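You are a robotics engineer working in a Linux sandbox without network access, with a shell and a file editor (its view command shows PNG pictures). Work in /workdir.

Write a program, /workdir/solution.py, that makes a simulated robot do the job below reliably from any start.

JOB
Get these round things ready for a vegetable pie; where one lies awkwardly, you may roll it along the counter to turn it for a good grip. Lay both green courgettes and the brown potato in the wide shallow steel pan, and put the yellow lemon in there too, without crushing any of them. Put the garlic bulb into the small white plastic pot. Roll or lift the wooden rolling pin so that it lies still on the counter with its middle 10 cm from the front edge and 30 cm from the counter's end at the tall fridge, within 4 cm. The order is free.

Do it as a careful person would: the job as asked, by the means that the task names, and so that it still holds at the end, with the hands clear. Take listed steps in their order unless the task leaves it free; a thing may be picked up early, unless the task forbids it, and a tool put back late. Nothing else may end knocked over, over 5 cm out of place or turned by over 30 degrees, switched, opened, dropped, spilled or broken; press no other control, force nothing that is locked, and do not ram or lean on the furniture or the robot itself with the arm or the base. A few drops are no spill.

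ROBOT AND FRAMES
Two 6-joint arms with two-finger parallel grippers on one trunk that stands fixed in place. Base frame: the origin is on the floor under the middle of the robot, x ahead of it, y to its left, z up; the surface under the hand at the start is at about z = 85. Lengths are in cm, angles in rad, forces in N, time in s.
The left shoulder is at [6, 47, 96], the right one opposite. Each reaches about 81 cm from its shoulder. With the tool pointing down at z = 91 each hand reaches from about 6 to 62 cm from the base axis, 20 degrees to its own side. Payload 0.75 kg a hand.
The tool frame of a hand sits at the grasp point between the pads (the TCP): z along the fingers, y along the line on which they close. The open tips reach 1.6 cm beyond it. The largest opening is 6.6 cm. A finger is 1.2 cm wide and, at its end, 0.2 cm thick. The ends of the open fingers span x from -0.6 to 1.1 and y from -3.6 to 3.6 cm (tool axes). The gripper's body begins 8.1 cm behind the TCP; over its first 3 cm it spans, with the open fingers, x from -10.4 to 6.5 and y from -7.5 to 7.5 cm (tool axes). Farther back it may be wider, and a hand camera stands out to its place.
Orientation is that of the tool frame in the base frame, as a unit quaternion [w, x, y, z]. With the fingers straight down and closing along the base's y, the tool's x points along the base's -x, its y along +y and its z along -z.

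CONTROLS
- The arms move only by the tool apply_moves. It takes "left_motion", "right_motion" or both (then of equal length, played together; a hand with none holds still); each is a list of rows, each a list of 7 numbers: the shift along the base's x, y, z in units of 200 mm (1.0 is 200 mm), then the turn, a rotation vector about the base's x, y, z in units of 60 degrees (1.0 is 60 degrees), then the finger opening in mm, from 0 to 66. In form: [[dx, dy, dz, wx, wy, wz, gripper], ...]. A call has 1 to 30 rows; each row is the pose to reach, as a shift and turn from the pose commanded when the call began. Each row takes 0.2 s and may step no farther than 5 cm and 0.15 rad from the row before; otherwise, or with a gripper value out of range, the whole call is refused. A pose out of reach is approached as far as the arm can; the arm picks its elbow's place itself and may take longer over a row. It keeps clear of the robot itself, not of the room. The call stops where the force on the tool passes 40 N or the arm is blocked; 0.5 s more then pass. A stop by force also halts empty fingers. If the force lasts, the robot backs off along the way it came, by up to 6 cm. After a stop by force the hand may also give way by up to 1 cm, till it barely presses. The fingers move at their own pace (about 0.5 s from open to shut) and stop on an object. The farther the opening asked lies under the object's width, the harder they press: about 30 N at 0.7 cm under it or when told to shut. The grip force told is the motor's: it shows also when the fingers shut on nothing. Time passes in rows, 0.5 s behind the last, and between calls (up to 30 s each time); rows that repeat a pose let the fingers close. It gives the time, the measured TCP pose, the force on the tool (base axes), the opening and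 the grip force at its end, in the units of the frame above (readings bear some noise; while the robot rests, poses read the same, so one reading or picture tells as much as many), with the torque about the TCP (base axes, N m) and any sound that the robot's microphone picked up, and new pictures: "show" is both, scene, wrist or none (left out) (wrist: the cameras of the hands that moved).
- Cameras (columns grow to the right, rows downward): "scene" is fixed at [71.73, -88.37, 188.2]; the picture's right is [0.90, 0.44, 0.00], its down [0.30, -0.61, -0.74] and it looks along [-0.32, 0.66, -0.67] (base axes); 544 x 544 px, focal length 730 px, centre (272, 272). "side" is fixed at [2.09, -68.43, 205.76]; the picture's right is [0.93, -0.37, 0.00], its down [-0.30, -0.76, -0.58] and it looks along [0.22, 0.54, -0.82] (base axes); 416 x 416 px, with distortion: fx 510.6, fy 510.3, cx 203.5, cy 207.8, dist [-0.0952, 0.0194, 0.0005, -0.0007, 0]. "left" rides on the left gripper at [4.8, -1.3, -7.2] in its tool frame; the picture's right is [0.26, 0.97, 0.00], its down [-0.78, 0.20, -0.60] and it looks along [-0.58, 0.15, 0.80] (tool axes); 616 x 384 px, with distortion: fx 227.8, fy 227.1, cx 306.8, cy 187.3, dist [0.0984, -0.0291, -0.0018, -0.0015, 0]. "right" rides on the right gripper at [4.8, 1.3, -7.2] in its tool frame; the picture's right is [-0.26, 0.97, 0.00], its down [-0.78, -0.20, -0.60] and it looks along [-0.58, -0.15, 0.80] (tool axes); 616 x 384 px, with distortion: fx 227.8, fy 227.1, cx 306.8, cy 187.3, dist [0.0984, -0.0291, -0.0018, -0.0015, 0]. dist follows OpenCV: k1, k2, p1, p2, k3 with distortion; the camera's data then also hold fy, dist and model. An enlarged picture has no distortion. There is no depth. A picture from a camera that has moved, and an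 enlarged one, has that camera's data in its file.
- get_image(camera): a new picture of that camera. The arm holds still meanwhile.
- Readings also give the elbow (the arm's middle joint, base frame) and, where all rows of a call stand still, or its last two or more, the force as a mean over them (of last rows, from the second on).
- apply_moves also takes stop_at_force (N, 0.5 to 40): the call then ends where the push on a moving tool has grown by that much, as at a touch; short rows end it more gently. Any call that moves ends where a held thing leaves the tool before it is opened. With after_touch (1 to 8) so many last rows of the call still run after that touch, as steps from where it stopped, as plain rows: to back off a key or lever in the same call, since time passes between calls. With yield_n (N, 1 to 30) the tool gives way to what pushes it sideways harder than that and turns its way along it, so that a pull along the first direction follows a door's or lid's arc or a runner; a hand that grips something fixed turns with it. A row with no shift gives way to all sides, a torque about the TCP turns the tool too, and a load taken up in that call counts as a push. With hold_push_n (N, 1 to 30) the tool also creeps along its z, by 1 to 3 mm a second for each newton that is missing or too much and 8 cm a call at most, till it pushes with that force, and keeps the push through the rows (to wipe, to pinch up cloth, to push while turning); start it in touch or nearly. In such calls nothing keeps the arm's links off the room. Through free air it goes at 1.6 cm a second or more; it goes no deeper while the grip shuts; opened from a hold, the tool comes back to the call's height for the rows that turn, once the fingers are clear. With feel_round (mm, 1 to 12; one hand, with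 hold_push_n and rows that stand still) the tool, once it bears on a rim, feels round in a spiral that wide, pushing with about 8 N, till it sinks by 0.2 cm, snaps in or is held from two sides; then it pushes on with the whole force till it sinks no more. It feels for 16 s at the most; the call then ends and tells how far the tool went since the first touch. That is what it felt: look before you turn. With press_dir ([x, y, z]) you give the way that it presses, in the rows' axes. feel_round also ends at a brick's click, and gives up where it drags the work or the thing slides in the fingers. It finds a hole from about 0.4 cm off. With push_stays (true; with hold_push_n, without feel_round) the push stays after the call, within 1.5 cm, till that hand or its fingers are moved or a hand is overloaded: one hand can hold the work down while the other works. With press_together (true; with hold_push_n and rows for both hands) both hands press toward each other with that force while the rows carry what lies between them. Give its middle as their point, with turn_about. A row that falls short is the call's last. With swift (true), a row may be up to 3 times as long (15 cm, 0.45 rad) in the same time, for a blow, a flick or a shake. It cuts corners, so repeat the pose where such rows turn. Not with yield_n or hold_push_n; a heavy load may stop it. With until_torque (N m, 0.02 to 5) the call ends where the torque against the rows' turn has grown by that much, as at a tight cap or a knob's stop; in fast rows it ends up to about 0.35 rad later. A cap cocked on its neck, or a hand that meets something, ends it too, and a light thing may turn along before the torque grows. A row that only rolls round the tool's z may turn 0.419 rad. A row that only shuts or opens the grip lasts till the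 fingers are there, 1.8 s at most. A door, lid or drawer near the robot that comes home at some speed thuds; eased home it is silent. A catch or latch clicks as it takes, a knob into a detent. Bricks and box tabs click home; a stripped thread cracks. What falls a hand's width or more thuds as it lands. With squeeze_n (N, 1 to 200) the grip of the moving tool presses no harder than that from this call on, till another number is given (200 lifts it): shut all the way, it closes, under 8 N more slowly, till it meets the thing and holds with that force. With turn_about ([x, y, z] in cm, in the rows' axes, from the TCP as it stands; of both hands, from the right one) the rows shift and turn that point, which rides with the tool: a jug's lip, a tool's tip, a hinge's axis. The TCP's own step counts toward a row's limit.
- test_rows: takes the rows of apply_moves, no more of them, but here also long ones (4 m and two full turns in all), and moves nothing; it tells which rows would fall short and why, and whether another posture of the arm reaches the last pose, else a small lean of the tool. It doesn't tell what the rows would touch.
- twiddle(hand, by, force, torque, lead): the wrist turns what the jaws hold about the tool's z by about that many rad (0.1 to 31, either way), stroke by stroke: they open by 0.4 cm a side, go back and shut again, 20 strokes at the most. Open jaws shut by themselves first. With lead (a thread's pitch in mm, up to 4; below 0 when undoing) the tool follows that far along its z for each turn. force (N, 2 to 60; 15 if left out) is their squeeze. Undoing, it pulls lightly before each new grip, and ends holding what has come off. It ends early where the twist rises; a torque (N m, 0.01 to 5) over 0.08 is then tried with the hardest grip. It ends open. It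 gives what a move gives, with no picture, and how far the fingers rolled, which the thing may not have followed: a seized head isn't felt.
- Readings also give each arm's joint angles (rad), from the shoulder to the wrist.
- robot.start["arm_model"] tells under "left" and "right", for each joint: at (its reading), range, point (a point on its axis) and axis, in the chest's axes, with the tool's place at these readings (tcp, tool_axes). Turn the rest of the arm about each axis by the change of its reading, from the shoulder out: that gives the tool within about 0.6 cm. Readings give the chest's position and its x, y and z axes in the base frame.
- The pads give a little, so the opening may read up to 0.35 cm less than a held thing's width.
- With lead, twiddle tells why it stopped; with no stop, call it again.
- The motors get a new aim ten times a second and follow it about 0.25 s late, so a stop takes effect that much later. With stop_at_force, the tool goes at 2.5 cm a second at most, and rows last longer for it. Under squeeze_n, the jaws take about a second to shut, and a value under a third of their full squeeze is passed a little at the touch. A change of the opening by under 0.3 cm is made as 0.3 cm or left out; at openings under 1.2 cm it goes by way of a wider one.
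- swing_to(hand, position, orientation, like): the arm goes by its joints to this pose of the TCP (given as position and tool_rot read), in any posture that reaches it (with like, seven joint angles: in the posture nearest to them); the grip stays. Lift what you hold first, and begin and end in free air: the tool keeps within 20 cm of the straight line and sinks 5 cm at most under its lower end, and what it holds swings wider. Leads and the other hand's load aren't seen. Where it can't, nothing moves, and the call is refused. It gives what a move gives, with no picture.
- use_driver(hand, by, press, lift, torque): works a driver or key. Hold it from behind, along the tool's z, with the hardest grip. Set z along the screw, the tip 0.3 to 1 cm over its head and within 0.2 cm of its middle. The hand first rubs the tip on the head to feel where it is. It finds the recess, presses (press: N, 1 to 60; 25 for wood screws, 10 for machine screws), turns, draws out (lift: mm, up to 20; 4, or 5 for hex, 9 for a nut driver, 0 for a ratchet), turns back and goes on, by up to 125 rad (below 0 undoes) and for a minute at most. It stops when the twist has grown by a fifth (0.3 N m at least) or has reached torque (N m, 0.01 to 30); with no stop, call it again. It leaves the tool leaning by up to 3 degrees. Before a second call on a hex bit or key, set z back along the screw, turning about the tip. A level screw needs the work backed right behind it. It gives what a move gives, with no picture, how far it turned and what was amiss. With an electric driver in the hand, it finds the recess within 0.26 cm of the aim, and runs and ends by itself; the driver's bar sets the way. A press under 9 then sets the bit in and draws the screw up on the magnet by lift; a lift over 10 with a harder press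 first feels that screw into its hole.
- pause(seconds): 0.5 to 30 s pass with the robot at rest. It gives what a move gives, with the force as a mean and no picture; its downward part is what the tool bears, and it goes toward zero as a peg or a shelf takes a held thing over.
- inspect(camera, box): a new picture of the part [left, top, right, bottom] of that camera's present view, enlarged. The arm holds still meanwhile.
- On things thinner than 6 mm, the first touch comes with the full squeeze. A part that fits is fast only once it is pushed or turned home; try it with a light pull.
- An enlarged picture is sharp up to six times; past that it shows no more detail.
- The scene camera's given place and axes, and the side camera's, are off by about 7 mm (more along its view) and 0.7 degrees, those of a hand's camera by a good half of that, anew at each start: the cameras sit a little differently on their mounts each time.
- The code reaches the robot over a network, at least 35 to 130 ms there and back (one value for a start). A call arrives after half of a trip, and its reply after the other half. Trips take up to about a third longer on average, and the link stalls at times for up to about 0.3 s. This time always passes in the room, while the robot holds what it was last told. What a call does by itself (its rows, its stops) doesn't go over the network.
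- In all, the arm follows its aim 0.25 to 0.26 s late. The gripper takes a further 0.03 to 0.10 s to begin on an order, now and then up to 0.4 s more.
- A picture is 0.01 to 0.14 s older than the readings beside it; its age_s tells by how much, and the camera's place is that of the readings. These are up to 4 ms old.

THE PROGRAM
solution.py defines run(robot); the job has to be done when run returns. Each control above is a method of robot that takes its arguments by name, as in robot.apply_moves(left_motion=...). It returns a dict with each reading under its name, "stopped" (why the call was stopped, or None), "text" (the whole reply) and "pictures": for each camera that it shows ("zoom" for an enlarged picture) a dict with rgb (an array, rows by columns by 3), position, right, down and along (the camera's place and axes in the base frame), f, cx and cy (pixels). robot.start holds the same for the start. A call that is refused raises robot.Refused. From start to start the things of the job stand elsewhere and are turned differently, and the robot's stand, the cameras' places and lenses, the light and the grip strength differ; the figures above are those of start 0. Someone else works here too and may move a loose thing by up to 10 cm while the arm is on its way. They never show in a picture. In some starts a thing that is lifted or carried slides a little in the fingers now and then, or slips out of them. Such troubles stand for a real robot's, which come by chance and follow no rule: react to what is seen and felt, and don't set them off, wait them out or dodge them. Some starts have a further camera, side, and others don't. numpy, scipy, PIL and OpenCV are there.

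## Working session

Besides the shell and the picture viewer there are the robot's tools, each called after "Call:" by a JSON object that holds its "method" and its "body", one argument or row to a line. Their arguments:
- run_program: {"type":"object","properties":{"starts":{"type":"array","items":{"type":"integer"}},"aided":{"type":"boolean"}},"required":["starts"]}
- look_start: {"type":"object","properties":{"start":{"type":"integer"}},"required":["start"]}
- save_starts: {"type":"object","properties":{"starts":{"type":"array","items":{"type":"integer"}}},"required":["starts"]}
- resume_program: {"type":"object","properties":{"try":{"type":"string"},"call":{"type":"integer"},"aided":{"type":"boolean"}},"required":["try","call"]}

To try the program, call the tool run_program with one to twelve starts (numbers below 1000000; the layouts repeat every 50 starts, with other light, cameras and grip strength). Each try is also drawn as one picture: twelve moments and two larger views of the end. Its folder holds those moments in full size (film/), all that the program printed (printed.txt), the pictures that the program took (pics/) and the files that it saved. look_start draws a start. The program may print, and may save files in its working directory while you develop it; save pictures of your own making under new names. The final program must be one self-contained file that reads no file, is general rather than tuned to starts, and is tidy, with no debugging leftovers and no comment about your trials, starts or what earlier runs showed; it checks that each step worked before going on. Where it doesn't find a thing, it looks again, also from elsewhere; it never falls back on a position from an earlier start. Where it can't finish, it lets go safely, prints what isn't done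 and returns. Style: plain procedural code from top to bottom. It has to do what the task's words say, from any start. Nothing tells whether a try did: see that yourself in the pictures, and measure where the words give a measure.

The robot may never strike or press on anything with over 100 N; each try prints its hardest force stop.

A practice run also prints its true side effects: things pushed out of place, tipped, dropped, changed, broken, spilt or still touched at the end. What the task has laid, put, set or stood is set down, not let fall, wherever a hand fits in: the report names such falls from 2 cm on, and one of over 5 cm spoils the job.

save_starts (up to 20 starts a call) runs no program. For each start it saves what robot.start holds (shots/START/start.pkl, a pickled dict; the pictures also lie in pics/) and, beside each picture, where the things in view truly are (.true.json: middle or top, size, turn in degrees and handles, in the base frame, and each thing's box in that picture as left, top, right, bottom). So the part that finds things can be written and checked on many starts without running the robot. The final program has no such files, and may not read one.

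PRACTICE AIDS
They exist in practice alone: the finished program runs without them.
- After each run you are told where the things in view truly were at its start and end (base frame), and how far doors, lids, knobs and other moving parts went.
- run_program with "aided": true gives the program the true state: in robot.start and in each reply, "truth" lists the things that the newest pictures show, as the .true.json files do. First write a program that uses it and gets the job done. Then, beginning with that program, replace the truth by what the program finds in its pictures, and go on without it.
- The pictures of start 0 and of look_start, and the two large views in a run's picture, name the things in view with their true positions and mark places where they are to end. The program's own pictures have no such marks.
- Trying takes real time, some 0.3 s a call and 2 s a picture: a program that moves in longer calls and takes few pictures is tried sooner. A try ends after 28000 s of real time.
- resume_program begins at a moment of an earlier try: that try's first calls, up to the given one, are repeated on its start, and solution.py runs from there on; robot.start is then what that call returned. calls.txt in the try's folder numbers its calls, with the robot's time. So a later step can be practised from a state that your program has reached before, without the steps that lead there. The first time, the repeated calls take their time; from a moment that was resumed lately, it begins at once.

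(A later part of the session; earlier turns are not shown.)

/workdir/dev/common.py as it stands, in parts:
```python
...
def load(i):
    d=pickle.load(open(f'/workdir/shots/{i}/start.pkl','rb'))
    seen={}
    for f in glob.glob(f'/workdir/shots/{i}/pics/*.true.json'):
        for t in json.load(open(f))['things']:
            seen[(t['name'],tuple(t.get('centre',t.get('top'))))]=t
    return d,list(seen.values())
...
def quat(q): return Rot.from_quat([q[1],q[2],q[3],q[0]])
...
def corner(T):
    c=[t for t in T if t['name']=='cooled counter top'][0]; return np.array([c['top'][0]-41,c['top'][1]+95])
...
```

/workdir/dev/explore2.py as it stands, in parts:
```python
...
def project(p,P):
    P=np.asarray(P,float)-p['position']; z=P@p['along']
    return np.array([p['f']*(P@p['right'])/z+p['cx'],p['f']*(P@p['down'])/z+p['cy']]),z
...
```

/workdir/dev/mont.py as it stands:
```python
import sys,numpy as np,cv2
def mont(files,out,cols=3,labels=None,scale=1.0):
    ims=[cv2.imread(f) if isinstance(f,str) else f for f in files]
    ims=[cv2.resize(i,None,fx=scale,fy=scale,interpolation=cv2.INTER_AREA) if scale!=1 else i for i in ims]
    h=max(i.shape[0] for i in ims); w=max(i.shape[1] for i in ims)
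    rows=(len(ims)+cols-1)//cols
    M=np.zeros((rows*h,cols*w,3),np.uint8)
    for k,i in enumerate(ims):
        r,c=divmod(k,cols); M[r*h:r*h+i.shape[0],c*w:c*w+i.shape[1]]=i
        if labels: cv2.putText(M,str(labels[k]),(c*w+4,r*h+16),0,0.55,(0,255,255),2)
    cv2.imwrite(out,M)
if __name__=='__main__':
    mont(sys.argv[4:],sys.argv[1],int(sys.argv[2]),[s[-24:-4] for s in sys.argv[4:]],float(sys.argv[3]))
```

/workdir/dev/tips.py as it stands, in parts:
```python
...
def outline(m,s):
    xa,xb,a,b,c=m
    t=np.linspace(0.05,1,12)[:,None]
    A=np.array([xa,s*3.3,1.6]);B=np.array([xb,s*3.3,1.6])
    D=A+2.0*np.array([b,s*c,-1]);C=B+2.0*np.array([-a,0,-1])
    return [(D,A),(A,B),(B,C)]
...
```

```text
left high unpeeled potato [33.7 28.5 99.4 -1.3  0.   0. ] err [ 0.41 -0.42  1.13] [ 0.1 -2.6 -0.9] [12.0, -7.9, 2.3]
left low unpeeled potato [33.7 28.5 93.9 -1.3  0.   0. ] err [-0.15  0.18  1.08] [-0.2  0.4 -0.9] [2.9, 0.1, 6.3]
left None [ 33.6  28.7 101.   -1.3   0.   -0. ] err [-0.22  0.15 -1.28] [-0.2 -1.5  1.5] [-0.5, 0.1, -8.9]
left high garlic [42.  28.2 99.1  0.9  0.   0. ] err [-0.07 -0.05  0.71] [-0.1  2.7 -1.5] [-12.8, 5.8, -4.0]
left low garlic [42.  28.2 93.6  0.9  0.   0. ] err [ 0.09 -0.09  0.41] [ 0.4 -0.4 -0.2] [2.9, -1.2, 5.8]
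left None [ 42.1  28.1 100.    0.9  -0.   -0. ] err [ 0.03  0.23 -1.74] [0.1 2.  0.6] [-1.1, 1.1, -8.5]
left pot [57.9 38.8 99.  -0.2  0.  -0.4] err [-0.46 -0.35  0.91] [-0.9 -2.2  0.9] [-16.8, 2.5, -3.0]
left None [ 57.5  38.4 104.9  -0.2  -0.   -0.4] err [ 0.45  0.19 -0.38] [-0.1  0.   0.1] [-12.8, 0.3, -7.7]
left None [  7.   26.  112.   -1.6   0.    0. ] err [ 0.23 -0.4   0.91] [-0.  -0.2 -0.8] [2.0, -9.6, 6.0]

start 10: the program ran to its end; ended at 79 s after 51 calls; force stops 0; side effects: none; picture: runs/003_start10/film.png
truly, at the start (base frame, cm): courgette middle [63.0, -24.1, 87.1], turned -99.0 degrees; wide steel pan middle [64.3, 5.9, 88.2], turned -91.0 degrees; courgette middle [45.4, 22.5, 87.1], turned 86.0 degrees; unpeeled potato middle [33.4, 42.6, 87.4], turned -26.0 degrees; garlic middle [44.4, 43.5, 87.1], turned 171.0 degrees; deli pot middle [56.3, 39.1, 88.1], turned 167.0 degrees; lemon middle [44.7, -36.4, 87.6], turned 145.0 degrees; rolling pin middle [35.0, 6.5, 87.6], turned -96.0 degrees; cooled counter top top [71.0, -45.0, 85.0], turned -90.0 degrees; wiping cloth middle [45.2, -85.1, 85.0], its own corners [[31.3, -74.4, 85.1], [34.2, -98.2, 85.1], [58.2, -95.5, 85.1], [55.4, -71.8, 85.1]], 100% lying open; mince portion middle [66.0, -63.0, 88.9], turned 67.0 degrees; mince portion middle [66.0, -73.0, 88.9], turned 56.0 degrees; mince portion middle [66.0, -53.0, 88.9], turned -174.0 degrees; prep board middle [71.0, -63.0, 85.9], turned -88.0 degrees; mince portion middle [76.0, -63.0, 88.9], turned -101.0 degrees; mince portion middle [76.0, -53.0, 88.9], turned 175.0 degrees
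truly, at the end (base frame, cm): courgette middle [63.0, -24.1, 87.1], turned -99.0 degrees; wide steel pan middle [64.3, 5.9, 88.2], turned -91.0 degrees; courgette middle [45.4, 22.5, 87.1], turned 86.0 degrees; unpeeled potato middle [33.4, 42.6, 87.4], turned -26.0 degrees; garlic middle [44.4, 43.5, 87.1], turned 171.0 degrees; deli pot middle [56.3, 39.1, 88.1], turned 167.0 degrees; lemon middle [44.7, -36.4, 87.6], turned 145.0 degrees; rolling pin middle [35.0, 6.5, 87.6], turned -96.0 degrees; cooled counter top top [71.0, -45.0, 85.0], turned -90.0 degrees
truly, parts that move: top cold drawer slides from 0 (shut) to 460 (open) mm: 0 at the start, 0 to 0 on the way, 0 at the end
 [0.27 0.04 0.03] [ 0.  -0.1  0.1] [-1.3, 0.2, -9.6]
right None [  7.  -26.  112.    1.6   0.    0. ] err [0.17 0.37 1.48] [-0.5  2.2 -1. ] [2.6, 11.5, 9.0]
left calpose [ 44.   22.  100.    1.3   0.    0. ] err [-0.38  0.18 -0.08] [-0.3  0.7 -1.4] [-16.3, 11.0, -5.9]
left None [43.6 22.2 99.9  1.3  0.  -0. ] err [ 0.05 -0.01 -0.03] [ 0.1 -0.   0. ] [-13.2, 8.8, -3.4]
left None [43.7 22.2 99.9  1.3  0.  -0. ] err [ 0.06 -0.01  0.01] [0. 0. 0.] [-14.3, 8.3, -4.0]
left calpose [ 36.   8. 100.   1.   0.   0.] err [ 0.22  0.12 -0.09] [0.4 0.1 0.1] [-11.7, 19.2, -7.5]
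left None [36.2  8.1 99.9  1.   0.   0. ] err [-0.01 -0.03  0.01] [0. 0. 0.] [-8.5, 10.5, -3.8]
left None [36.2  8.1 99.9  1.   0.   0. ] err [ 0.   -0.04  0.02] [0. 0. 0.] [-7.1, 11.1, -2.3]
left survey [ 36.   28.  112.    0.    0.    0.4] err [ 0.43 -0.49 -1.06] [0.4 0.2 2.7] [-2.5, 0.6, -10.0]
left high courgette [45.4 22.5 99.1 -1.6  0.   0. ] err [-0.45  0.46  1.56] [-0.9 -1.1 -2. ] [0.4, -0.2, 5.6]
left low courgette [45.4 22.5 93.6 -1.6  0.   0. ] err [ 0.09  0.07 -0.06] [ 0.2 -0.4 -0.3] [4.7, -1.9, 5.5]
left None [45.5 22.6 99.5 -1.6 -0.  -0. ] err [-0.13  0.01 -2.19] [ 0.  -2.2  1.1] [-1.0, 0.9, -9.7]
left high unpeeled potato [33.4 42.6 99.4 -0.5  0.   0. ] err [ 0.38 -0.28  1.64] [-0.3  2.2 -0.2] [14.4, -3.7, 1.9]
left low unpeeled potato [33.4 42.6 93.9 -0.5  0.   0. ] err [-0.36  0.07  0.84] [ 0.1  0.8 -1.1] [1.0, -1.0, 8.1]
left None [ 33.   42.7 100.7  -0.5   0.   -0. ] err [-0.23  0.02 -1.25] [ 0.1 -0.5  1.9] [0.1, -0.1, -9.6]
left high garlic [44.4 43.5 99.1 -0.2  0.   0. ] err [-0.13 -0.02  0.68] [-0.1  0.2 -1.1] [-15.4, 0.1, -5.6]
left low garlic [44.4 43.5 93.6 -0.2  0.   0. ] err [ 0.33 -0.02  0.46] [-0.1  0.2 -0.4] [3.6, -2.4, 7.7]
left None [ 44.7  43.5 100.1  -0.2   0.   -0. ] err [-0.11  0.11 -1.94] [ 0.1 -0.3  2.4] [-0.3, -0.1, -9.5]
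left pot [53.3 39.6 99.  -0.2  0.  -0. ] err [-0.03  0.09  1.3 ] [-0.1  0.2 -1.6] [-21.3, 4.5, -6.7]
left high rolling pin [35.   6.5 99.6 -1.7  0.   0. ] err [0.23 0.12 0.08] [ 0.7 -0.7 -0.4] [-14.1, 20.1, -8.0]
left low rolling pin [35.   6.5 94.1 -1.7  0.   0. ] err [ 0.12 -0.17  0.36] [-0.3  0.2 -0.3] [3.6, -5.1, 7.1]
left None [ 35.1   6.3 100.5  -1.7   0.   -0. ] err [-0.07  0.1  -1.3 ] [ 0.  -0.8  1. ] [-8.8, 12.0, -9.1]
left None [ 35.    6.4 104.2  -1.7  -0.    0. ] err [ 0.02 -0.06  0.82] [-0.   0.8 -0.7] [-16.6, 23.3, -13.1]
left None [  7.   26.  112.   -1.6   0.    0. ] err [ 0.06 -0.58  0.31] [-0.3  0.3  0.2] [2.2, -11.8, 8.1]
```

```bash
cd /workdir
cat >> dev/common.py <<'E'
def loadlog(path):
    log=pickle.load(open(path,'rb'))
    for r in log:
        for p in r['pictures'].values():
            if p['rgb'].ndim<3: p['rgb']=cv2.imdecode(p['rgb'],1)
    return log
def tagged(log,tag): return [r for r in log if r['tag'].startswith(tag)]
E
python3 - <<'E'
import sys; sys.path.insert(0,'dev')
from common import *
ims=[];lab=[];z=[]
for i in (1,3,5,10):
    L=loadlog(f'runs/003_start{i}/log.pkl')
    for a,b in list(zip(tagged(L,'open'),tagged(L,'shut')))[::2]:
        A=a['pictures']['zoom']['rgb'];B=b['pictures']['zoom']['rgb']
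        d=np.clip(128+(B.astype(int)-A).mean(2),0,255).astype(np.uint8)
        u=project(b['pictures']['zoom'],b[b['hand']+'_position']+quat(b[b['hand']+'_tool_rot']).apply([.25,0,1.6]))
        B=B[...,::-1].copy();cv2.drawMarker(B,tuple(u.astype(int)),(0,0,255),0,20,2)
        ims+=[B,cv2.cvtColor(d,8)];lab+=[i,i]
mont(ims,'dev/a.jpg',4,lab,.5)
for i in (1,3,5,6,9,10):
    L=loadlog(f'runs/003_start{i}/log.pkl'); z.append(tagged(L,'zl')[0]['pictures']['zoom']['rgb'][...,::-1])
mont(z,'dev/b.jpg',3,[1,3,5,6,9,10],.9)
E
```

```text
(no output)
```

View /workdir/dev/a.jpg

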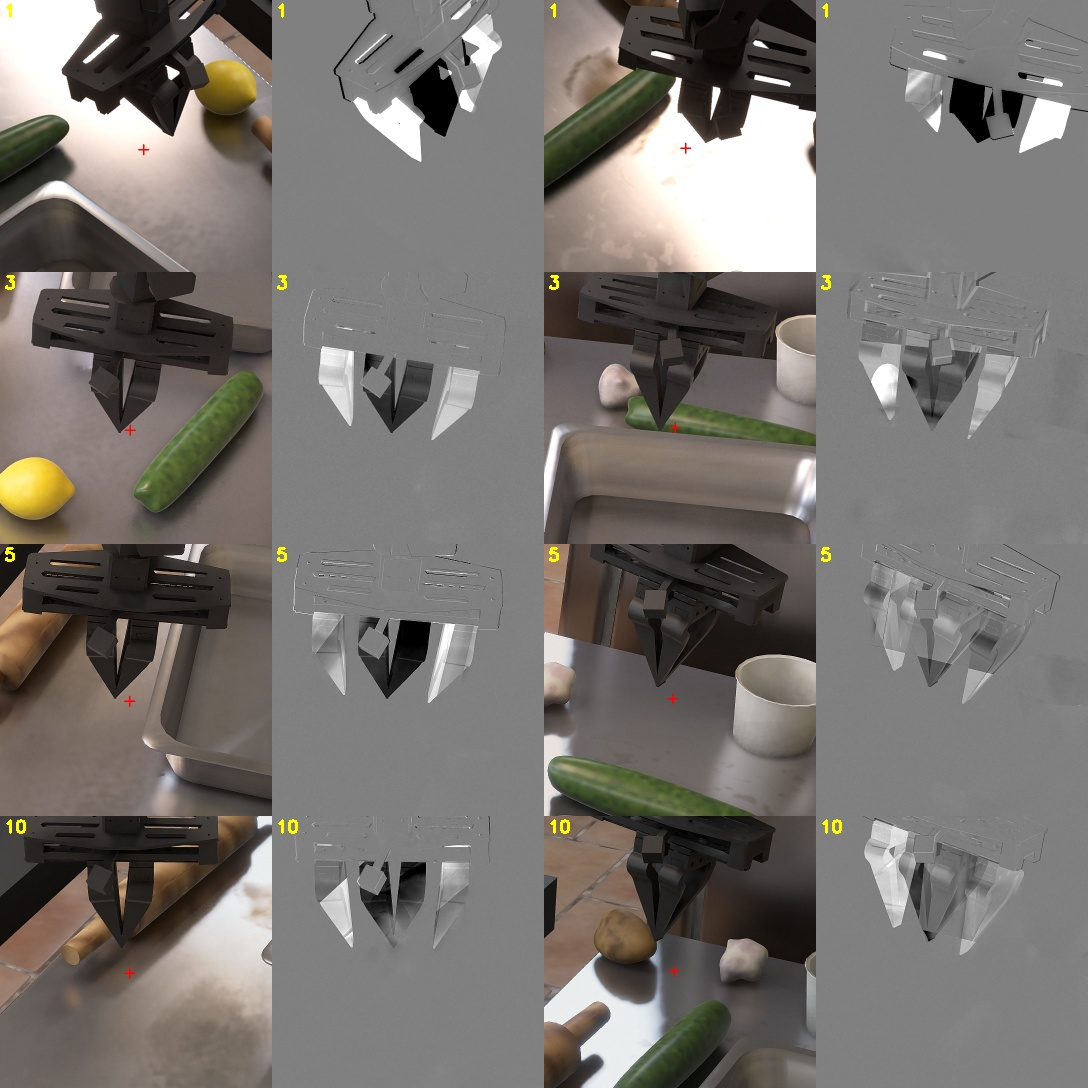

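View /workdir/dev/b.jpg

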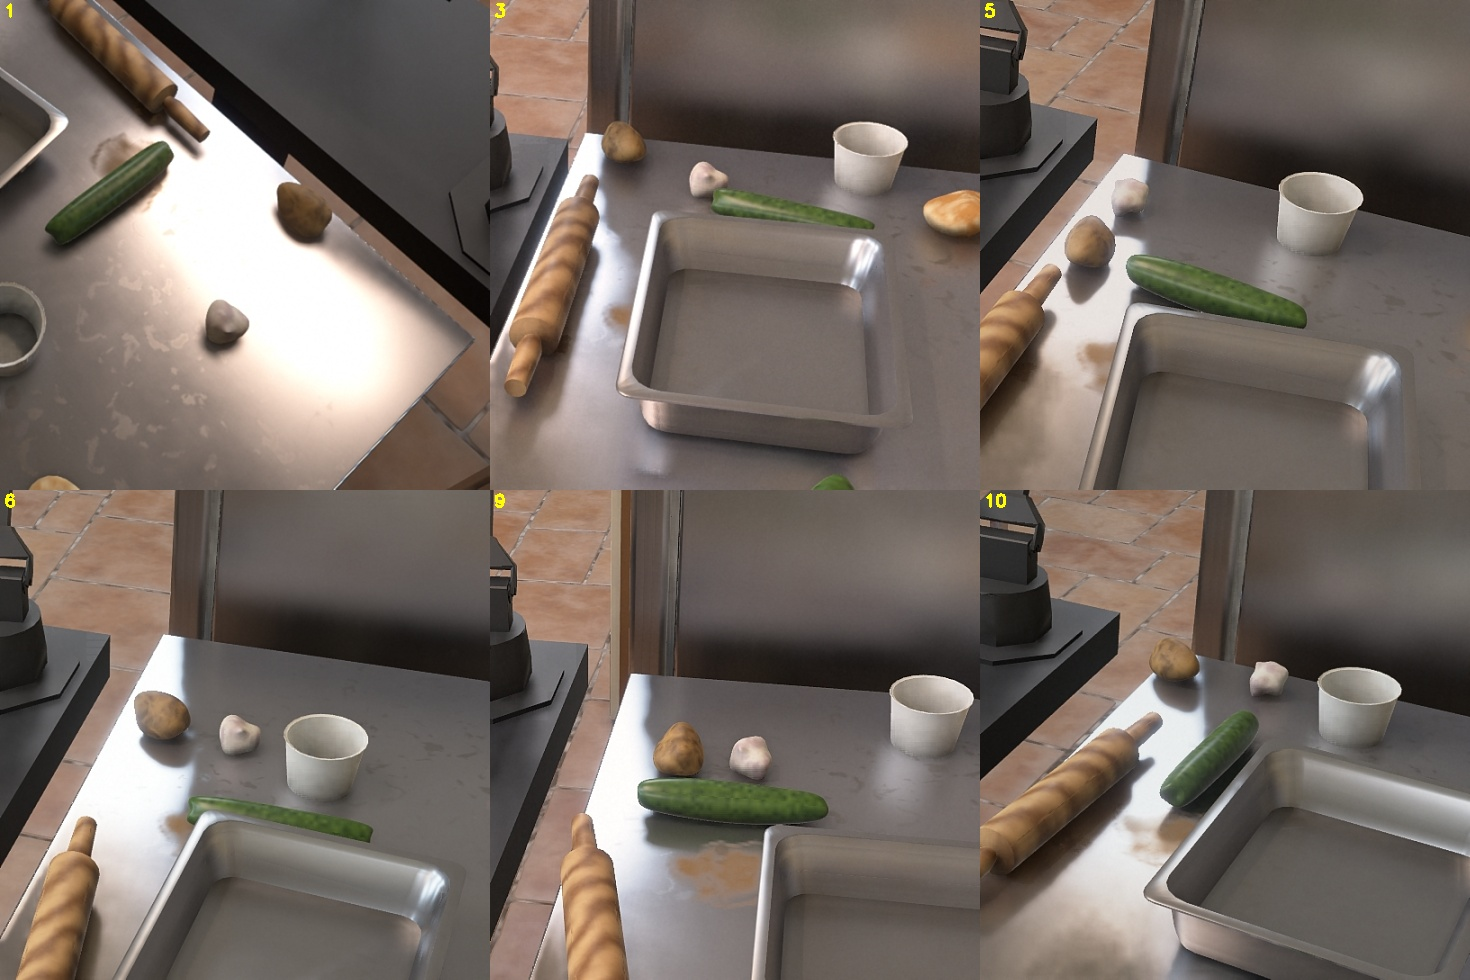

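```bash
cd /workdir; cat > dev/p_1_camera.py <<'E'


# ---------------------------------------------------------------- cameras

def project(picture, points):
    """Pixel coordinates of points."""
    axes = np.array([picture["right"], picture["down"], picture["along"]])
    local = (np.asarray(points, float) - picture["position"]) @ axes.T
    depth = np.maximum(local[..., 2], 0.1)
    x, y = local[..., 0] / depth, local[..., 1] / depth
    if "dist" in picture:
        k1, k2, p1, p2 = picture["dist"][:4]
        r = np.minimum(x * x + y * y, 2.8)
        gain = 1 + k1 * r + k2 * r * r
        x, y = (x * gain + 2 * p1 * x * y + p2 * (r + 2 * x * x),
                y * gain + 2 * p2 * x * y + p1 * (r + 2 * y * y))
    return np.stack([picture["f"] * x + picture["cx"],
                     picture.get("fy", picture["f"]) * y + picture["cy"]], -1)


def sample(image, pixels):
    """Interpolated values of an image at an array of pixel coordinates."""
    flat = pixels.reshape(-1, 2).astype(np.float32) - 0.5
    padded = np.zeros((len(flat) // 1024 + 1, 1024, 2), np.float32)
    padded.reshape(-1, 2)[:len(flat)] = flat
    values = cv2.remap(image, padded, None, cv2.INTER_LINEAR, borderMode=cv2.BORDER_REPLICATE)
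    return values.reshape(-1, *image.shape[2:])[:len(flat)].reshape(pixels.shape[:-1] + image.shape[2:])


def adjusted(picture, shift, turn=np.zeros(3)):
    """The picture with its camera shifted and turned."""
    rotation = Rotation.from_rotvec(turn)
    axes = {name: rotation.apply(picture[name]) for name in ("right", "down", "along")}
    return {**picture, **axes, "position": picture["position"] + shift}


def finger_shape(reading, hand, length, margin=0.0):
    """For both fingers, the corners of their last `length` cm."""
    fingers = []
    for side in (-1, 1):
        corners = []
        for height in (-margin, min(length, 4.8), length):
            taper = np.clip(height, 0, 4.8)
            for x in (-0.3 - 0.19 * taper - margin, 0.8 + 0.21 * taper + margin):
                for y in (-margin, 0.15 + 0.47 * taper + margin):
                    corners.append([x, side * (reading[hand + "_opening"] / 2 + y), TIP - height])
        fingers.append(reading[hand + "_position"] + tool_rotation(reading, hand).apply(corners))
    return fingers


def painted(picture, solids):
    """Mask of the pixels that convex solids cover."""
    mask = np.zeros(picture["rgb"].shape[:2], np.uint8)
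    for corners in solids:
        hull = cv2.convexHull(np.round(project(picture, corners) - 0.5).astype(np.int32))
        cv2.fillConvexPoly(mask, hull, 1)
    return mask


def mount_error(readings, hand):
    """How far a hand's camera sits from its nominal place (tool axes), from the fingertips' outline."""
    steps = np.linspace(0.1, 0.9, 9)[:, None]
    points, tangents, sides = [], [], []
    for side in (-1, 1):
        corners = np.array([[1.19, 4.28, TIP - 2], [0.77, 3.3, TIP], [-0.24, 3.3, TIP], [-0.58, 3.3, TIP - 2]])
        corners[:, 1] *= side
        for a, b in zip(corners[:-1], corners[1:]):
            points += list(a + steps * (b - a))
            tangents += [0.01 * (b - a)] * len(steps)
            sides += [side] * len(steps)
    points, tangents, sides = np.array(points), np.array(tangents), np.array(sides)
    best = np.zeros(3)
    for span, count, reach in ((1.3, 21, 3.0), (0.15, 7, 1.5), (0.05, 5, 1.2)):
        shifts = best + grid(*[np.linspace(-span, span, count)] * 3)
        contrast = 0
        for reading in readings:
            picture, tcp = reading["pictures"][hand], reading[hand + "_position"]
            to_base = tool_rotation(reading, hand).as_matrix().T
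            light = np.log(cv2.GaussianBlur(picture["rgb"].max(2).astype(np.float32), (0, 0), 1) + 10)
            along = project(picture, tcp + (points + tangents) @ to_base) - project(picture, tcp + points @ to_base)
            outward = reach * unit(along)[:, ::-1] * [-1, 1] * sides[:, None]
            pixels = project(picture, tcp + (points - shifts[:, None]) @ to_base)
            step = sample(light, pixels + outward) - sample(light, pixels - outward)
            contrast = contrast + np.clip(step, -0.2, 0.9).mean(1)
        best = shifts[contrast.argmax()]
    return best


def fingertip_pixel(hand, opened, shut, first, second):
    """Where the shut fingertips show in a scene picture, from what changed as they shut; None if unclear."""
    before, after = (cv2.GaussianBlur(p["rgb"].astype(np.float32), (0, 0), 1.2) for p in (first, second))
    after *= np.median((before + 5) / (after + 5))
    changed = np.clip(np.abs(after - before).max(2) / 10, 0, 1) - 0.5

    def covered(length, margin=0.0):
        return painted(second, finger_shape(opened, hand, length, margin) + finger_shape(shut, hand, length, margin))

    inside, around = covered(3.5), covered(2.5, 0.6) & (1 - covered(8))
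    left, top, width, height = cv2.boundingRect(inside | around)
    template = (inside / inside.sum() - around / around.sum())[top:top + height, left:left + width]
    _, match, _, place = cv2.minMaxLoc(cv2.matchTemplate(changed, template.astype(np.float32), cv2.TM_CCORR))
    if match < 0.3:
        return None
    return project(second, fingertips(shut, hand)) + place - (left, top)


def scene_error(sightings):
    """The scene camera's shift and turn that best explain (picture, point, pixel) sightings."""
    def misfit(error):
        misses = [(project(adjusted(picture, error[:3], error[3:]), point) - pixel)
                  * np.linalg.norm(point - picture["position"]) / picture["f"] / 0.4
                  for picture, point, pixel in sightings]
        return np.concatenate(misses + [error[:3] / 0.6, error[3:] / 0.01])
    error = least_squares(misfit, np.zeros(6), x_scale=[1] * 3 + [0.01] * 3).x
    return error[:3], error[3:]
E
cat > dev/p_0_head.py <<'E'
"""Puts courgettes, potato and lemon in the pan, the garlic in the pot and the rolling pin on its mark.

Lengths are in cm, angles in rad. A pose of a hand is [x, y, z, yaw, roll, pitch], with the fingers
pointing down at roll = pitch = 0. A spot of a thing is [x, y, z, yaw] of its middle.
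"""
import cv2
import numpy as np
from scipy.optimize import least_squares
from scipy.spatial.transform import Rotation

HANDS = ("left", "right")
TOP = 85.0            # height of the counter
TIP = 1.6             # the fingertips' reach beyond the TCP
DOWN = Rotation.from_matrix(np.diag([-1.0, 1.0, -1.0]))


# ---------------------------------------------------------------- geometry

def unit(vectors):
    return vectors / np.maximum(np.linalg.norm(vectors, axis=-1, keepdims=True), 1e-9)


def wrap(angle, period=2 * np.pi):
    return (angle + period / 2) % period - period / 2


def grid(*axes):
    """All combinations of the given values, one to a row."""
    return np.stack(np.meshgrid(*axes, indexing="ij"), -1).reshape(-1, len(axes)).astype(float)


def heading(yaw):
    return np.stack([np.cos(yaw), np.sin(yaw), np.zeros_like(yaw)], -1)


def tool_rotation(reading, hand):
    return Rotation.from_quat(np.roll(reading[hand + "_tool_rot"], -1))


def fingertips(reading, hand):
    return reading[hand + "_position"] + tool_rotation(reading, hand).apply([0.25, 0, TIP])
E
cat > dev/build.sh <<'E'
#!/bin/bash
# usage: build.sh [tail]  -> solution.py (with optional dev tail) and dev/sol.py (importable)
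cd /workdir; cat dev/p_*.py > dev/sol.py; cat dev/sol.py $1 > solution.py
E
chmod +x dev/build.sh; cat dev/p_*.py > dev/sol.py
cat > dev/t_cal.py <<'E'
import sys; sys.path.insert(0,'/workdir/dev')
from common import *
import sol as S
out={}
stats={}
for i in range(1,11):
    L=loadlog(f'runs/003_start{i}/log.pkl'); sg=[]
    for a,b in zip(tagged(L,'open'),tagged(L,'shut')):
        h=b['hand'];px=S.fingertip_pixel(h,a,b,a['pictures']['zoom'],b['pictures']['zoom'])
        if px is not None: sg.append((b['pictures']['zoom'],S.fingertips(b,h),px))
    e=S.scene_error(sg)
    res=[np.round((S.project(S.adjusted(p,*e),q)-u)*np.linalg.norm(q-p['position'])/p['f'],1).tolist() for p,q,u in sg]
    m={h:S.mount_error([L[0]]+[r for r in tagged(L,'calpose') if r['hand']==h],h) for h in S.HANDS}
    m1={h:S.mount_error([L[0]],h) for h in S.HANDS}
    print(i,len(sg),res,[np.abs(m[h]-m1[h]).max().round(2) for h in m])
    out[i]=(e,m,sg)
    for r in L:
        for c,p in r['pictures'].items():
            if r['tag'] in('open','shut','start'): continue
            p=S.adjusted(p,*e) if c in('scene','zoom') else S.adjusted(p,S.tool_rotation(r,c).apply(m[c]))
            if c in S.HANDS and not r['tag'][:3] in('hig','low','pot'): continue
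            for t in tagged(L,'scene')[0]['truth']:
                if 'centre' not in t: continue
                if c in S.HANDS and np.hypot(*(np.array(t['centre'])-r[c+'_position'])[:2])>4: continue
                P=np.array(t['centre'])+S.grid(*[np.linspace(-.9,.9,4)]*2,[1.])
                u=S.project(p,P)
                if (u<0).any() or (u>p['rgb'].shape[1::-1]).any(): continue
                stats.setdefault((t['name'],c in S.HANDS),[]).append(S.sample(p['rgb'],u))
            if c=='scene':
                cn=corner(L[0]['truth'])
                for n,P in(('counter',S.grid(np.arange(15,50,2)+cn[0],np.arange(-100,-3,3)+cn[1],[85])),('stain',S.grid(np.arange(11,14)+cn[0],np.arange(-40,-37)+cn[1],[85]))):
                    stats.setdefault((n,False),[]).append(np.median(S.sample(p['rgb'],S.project(p,P)),0)[None].astype(np.uint8))
pickle.dump(out,open('dev/cal.pkl','wb'))
for k,v in sorted(stats.items()):
    hsv=cv2.cvtColor(np.concatenate(v)[None].astype(np.float32)/255,cv2.COLOR_RGB2HSV)[0]; hsv[:,0]=(hsv[:,0]+90)%360-90
    q=np.percentile(hsv,[3,50,97],axis=0); print(k,len(v),'H',q[:,0].round(),'S',q[:,1].round(2),'V',q[:,2].round(2))
E
python3 dev/t_cal.py
```

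```text
1 4 [[0.0, 0.2], [-0.2, -0.2], [-0.1, -0.1], [0.0, 0.2]] [np.float64(0.03), np.float64(0.02)]
2 4 [[0.3, -0.4], [0.4, -0.4], [-0.3, 0.5], [-0.3, 0.2]] [np.float64(0.01), np.float64(0.08)]
3 4 [[-0.0, 0.1], [-0.2, 0.1], [0.1, 0.0], [0.2, -0.2]] [np.float64(0.08), np.float64(0.08)]
4 4 [[-0.1, -0.2], [-0.4, -0.5], [0.4, 0.2], [0.2, 0.3]] [np.float64(0.0), np.float64(0.08)]
5 4 [[0.2, -0.2], [0.2, 0.1], [-0.3, 0.2], [0.0, -0.0]] [np.float64(0.03), np.float64(0.08)]
6 4 [[-0.0, -0.2], [-0.1, -0.4], [0.1, 0.2], [-0.0, 0.3]] [np.float64(0.0), np.float64(0.05)]
7 4 [[-0.0, 0.0], [0.1, 0.1], [-0.0, -0.0], [-0.2, -0.1]] [np.float64(0.08), np.float64(0.11)]
8 4 [[0.0, -0.1], [0.0, 0.1], [-0.1, 0.2], [0.2, -0.2]] [np.float64(0.02), np.float64(0.05)]
9 4 [[-0.1, -0.2], [-0.1, -0.1], [-0.1, 0.2], [0.1, 0.1]] [np.float64(0.04), np.float64(0.05)]
10 4 [[-0.2, 0.2], [-0.1, 0.3], [0.2, -0.0], [0.0, -0.1]] [np.float64(0.03), np.float64(0.03)]
('counter', False) 20 H [21. 26. 72.] S [0.04 0.13 0.16] V [0.43 0.46 0.51]
('courgette', False) 83 H [ 68.  84. 108.] S [0.19 0.41 0.53] V [0.27 0.42 0.59]
('courgette', True) 32 H [77. 86. 95.] S [0.25 0.48 0.53] V [0.32 0.44 0.6 ]
('deli pot', False) 39 H [ 21.  34. 140.] S [0.04 0.13 0.23] V [0.25 0.55 0.82]
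('deli pot', True) 9 H [27. 33. 48.] S [0.1  0.19 0.24] V [0.45 0.58 0.83]
('garlic', False) 39 H [13. 25. 72.] S [0.06 0.16 0.27] V [0.49 0.8  0.93]
('garlic', True) 20 H [ 0. 22. 60.] S [0.02 0.11 0.28] V [0.42 0.89 1.  ]
('lemon', False) 36 H [45. 51. 60.] S [0.4  0.69 0.83] V [0.64 0.9  1.  ]
('lemon', True) 20 H [52. 56. 62.] S [0.26 0.55 0.78] V [0.82 0.98 1.  ]
('rolling pin', False) 48 H [23. 28. 33.] S [0.35 0.49 0.59] V [0.41 0.64 0.91]
('rolling pin', True) 20 H [25. 31. 48.] S [0.25 0.41 0.51] V [0.5  0.79 1.  ]
('stain', False) 20 H [-20.  27. 144.] S [0.   0.3  0.38] V [0.39 0.56 0.9 ]
('unpeeled potato', False) 39 H [25. 30. 37.] S [0.27 0.46 0.57] V [0.42 0.6  0.78]
('unpeeled potato', True) 20 H [29. 32. 36.] S [0.38 0.5  0.58] V [0.4  0.63 0.88]
('wide steel pan', False) 46 H [19. 28. 90.] S [0.04 0.12 0.18] V [0.36 0.44 0.51]
```

```bash
cd /workdir; python3 - <<'E'
import sys; sys.path.insert(0,'/workdir/dev')
from common import *
import sol as S
cal=pickle.load(open('dev/cal.pkl','rb'))
def view(i,tag,name,z,hx,hy,s,k=0):
    L=loadlog(f'runs/003_start{i}/log.pkl'); r=tagged(L,tag)[0]; c,p=list(r['pictures'].items())[0]
    p=S.adjusted(p,*cal[i][0]) if c in('scene','zoom') else S.adjusted(p,S.tool_rotation(r,c).apply(cal[i][1][c]))
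    t=[t for t in L[0]['truth'] if t['name']==name][k]; a=np.radians(t['yaw'])
    V,U=np.meshgrid(np.arange(-hy,hy,1/s),np.arange(-hx,hx,1/s),indexing='ij')
    P=np.stack([t['centre'][0]+U*np.cos(a)-V*np.sin(a),t['centre'][1]+U*np.sin(a)+V*np.cos(a),U*0+z],-1)
    im=S.sample(p['rgb'],S.project(p,P))[...,::-1].copy()
    for x in range(-int(hx),int(hx)+1):
        for y in range(-int(hy),int(hy)+1):
            cv2.circle(im,(int((x+hx)*s),int((y+hy)*s)),1 if (x%5 or y%5) else 2,(255,255,0) if (x%5 or y%5) else (0,0,255),-1 ) if (x%5==0 or y%5==0) else 0
    return im
a=view(1,'zm','wide steel pan',91.5,19,16,17); b=view(1,'zm','wide steel pan',85.4,19,16,17)
c=view(4,'zm','rolling pin',87.6,22,4,17);d=view(1,'zm','rolling pin',87.6,22,4,17); e=view(4,'zl','courgette',87.1,12,4,17,1);f=view(1,'zl','courgette',87.1,12,4,17,1)
g=view(5,'pot','deli pot',91.1,7,7,17);h=[view(i,'low '+n,n,z,5,5,23) for i,n,z in[(5,'garlic',87.1),(5,'unpeeled potato',87.4),(5,'lemon',87.6),(8,'unpeeled potato',87.4)]]
M=np.zeros((544+272+238,1292,3),np.uint8); M[:544,:646]=a;M[:544,646:]=b;M[544:680,:748]=c;M[680:816,:748]=d;M[544:680,760:1168]=e;M[680:816,760:1168]=f;M[816:,:238]=g
for k,x in enumerate(h): M[816:816+230,250+k*240:480+k*240]=x[:230,:230]
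cv2.imwrite('dev/a.jpg',M)
E
```

```text
(no output)
```

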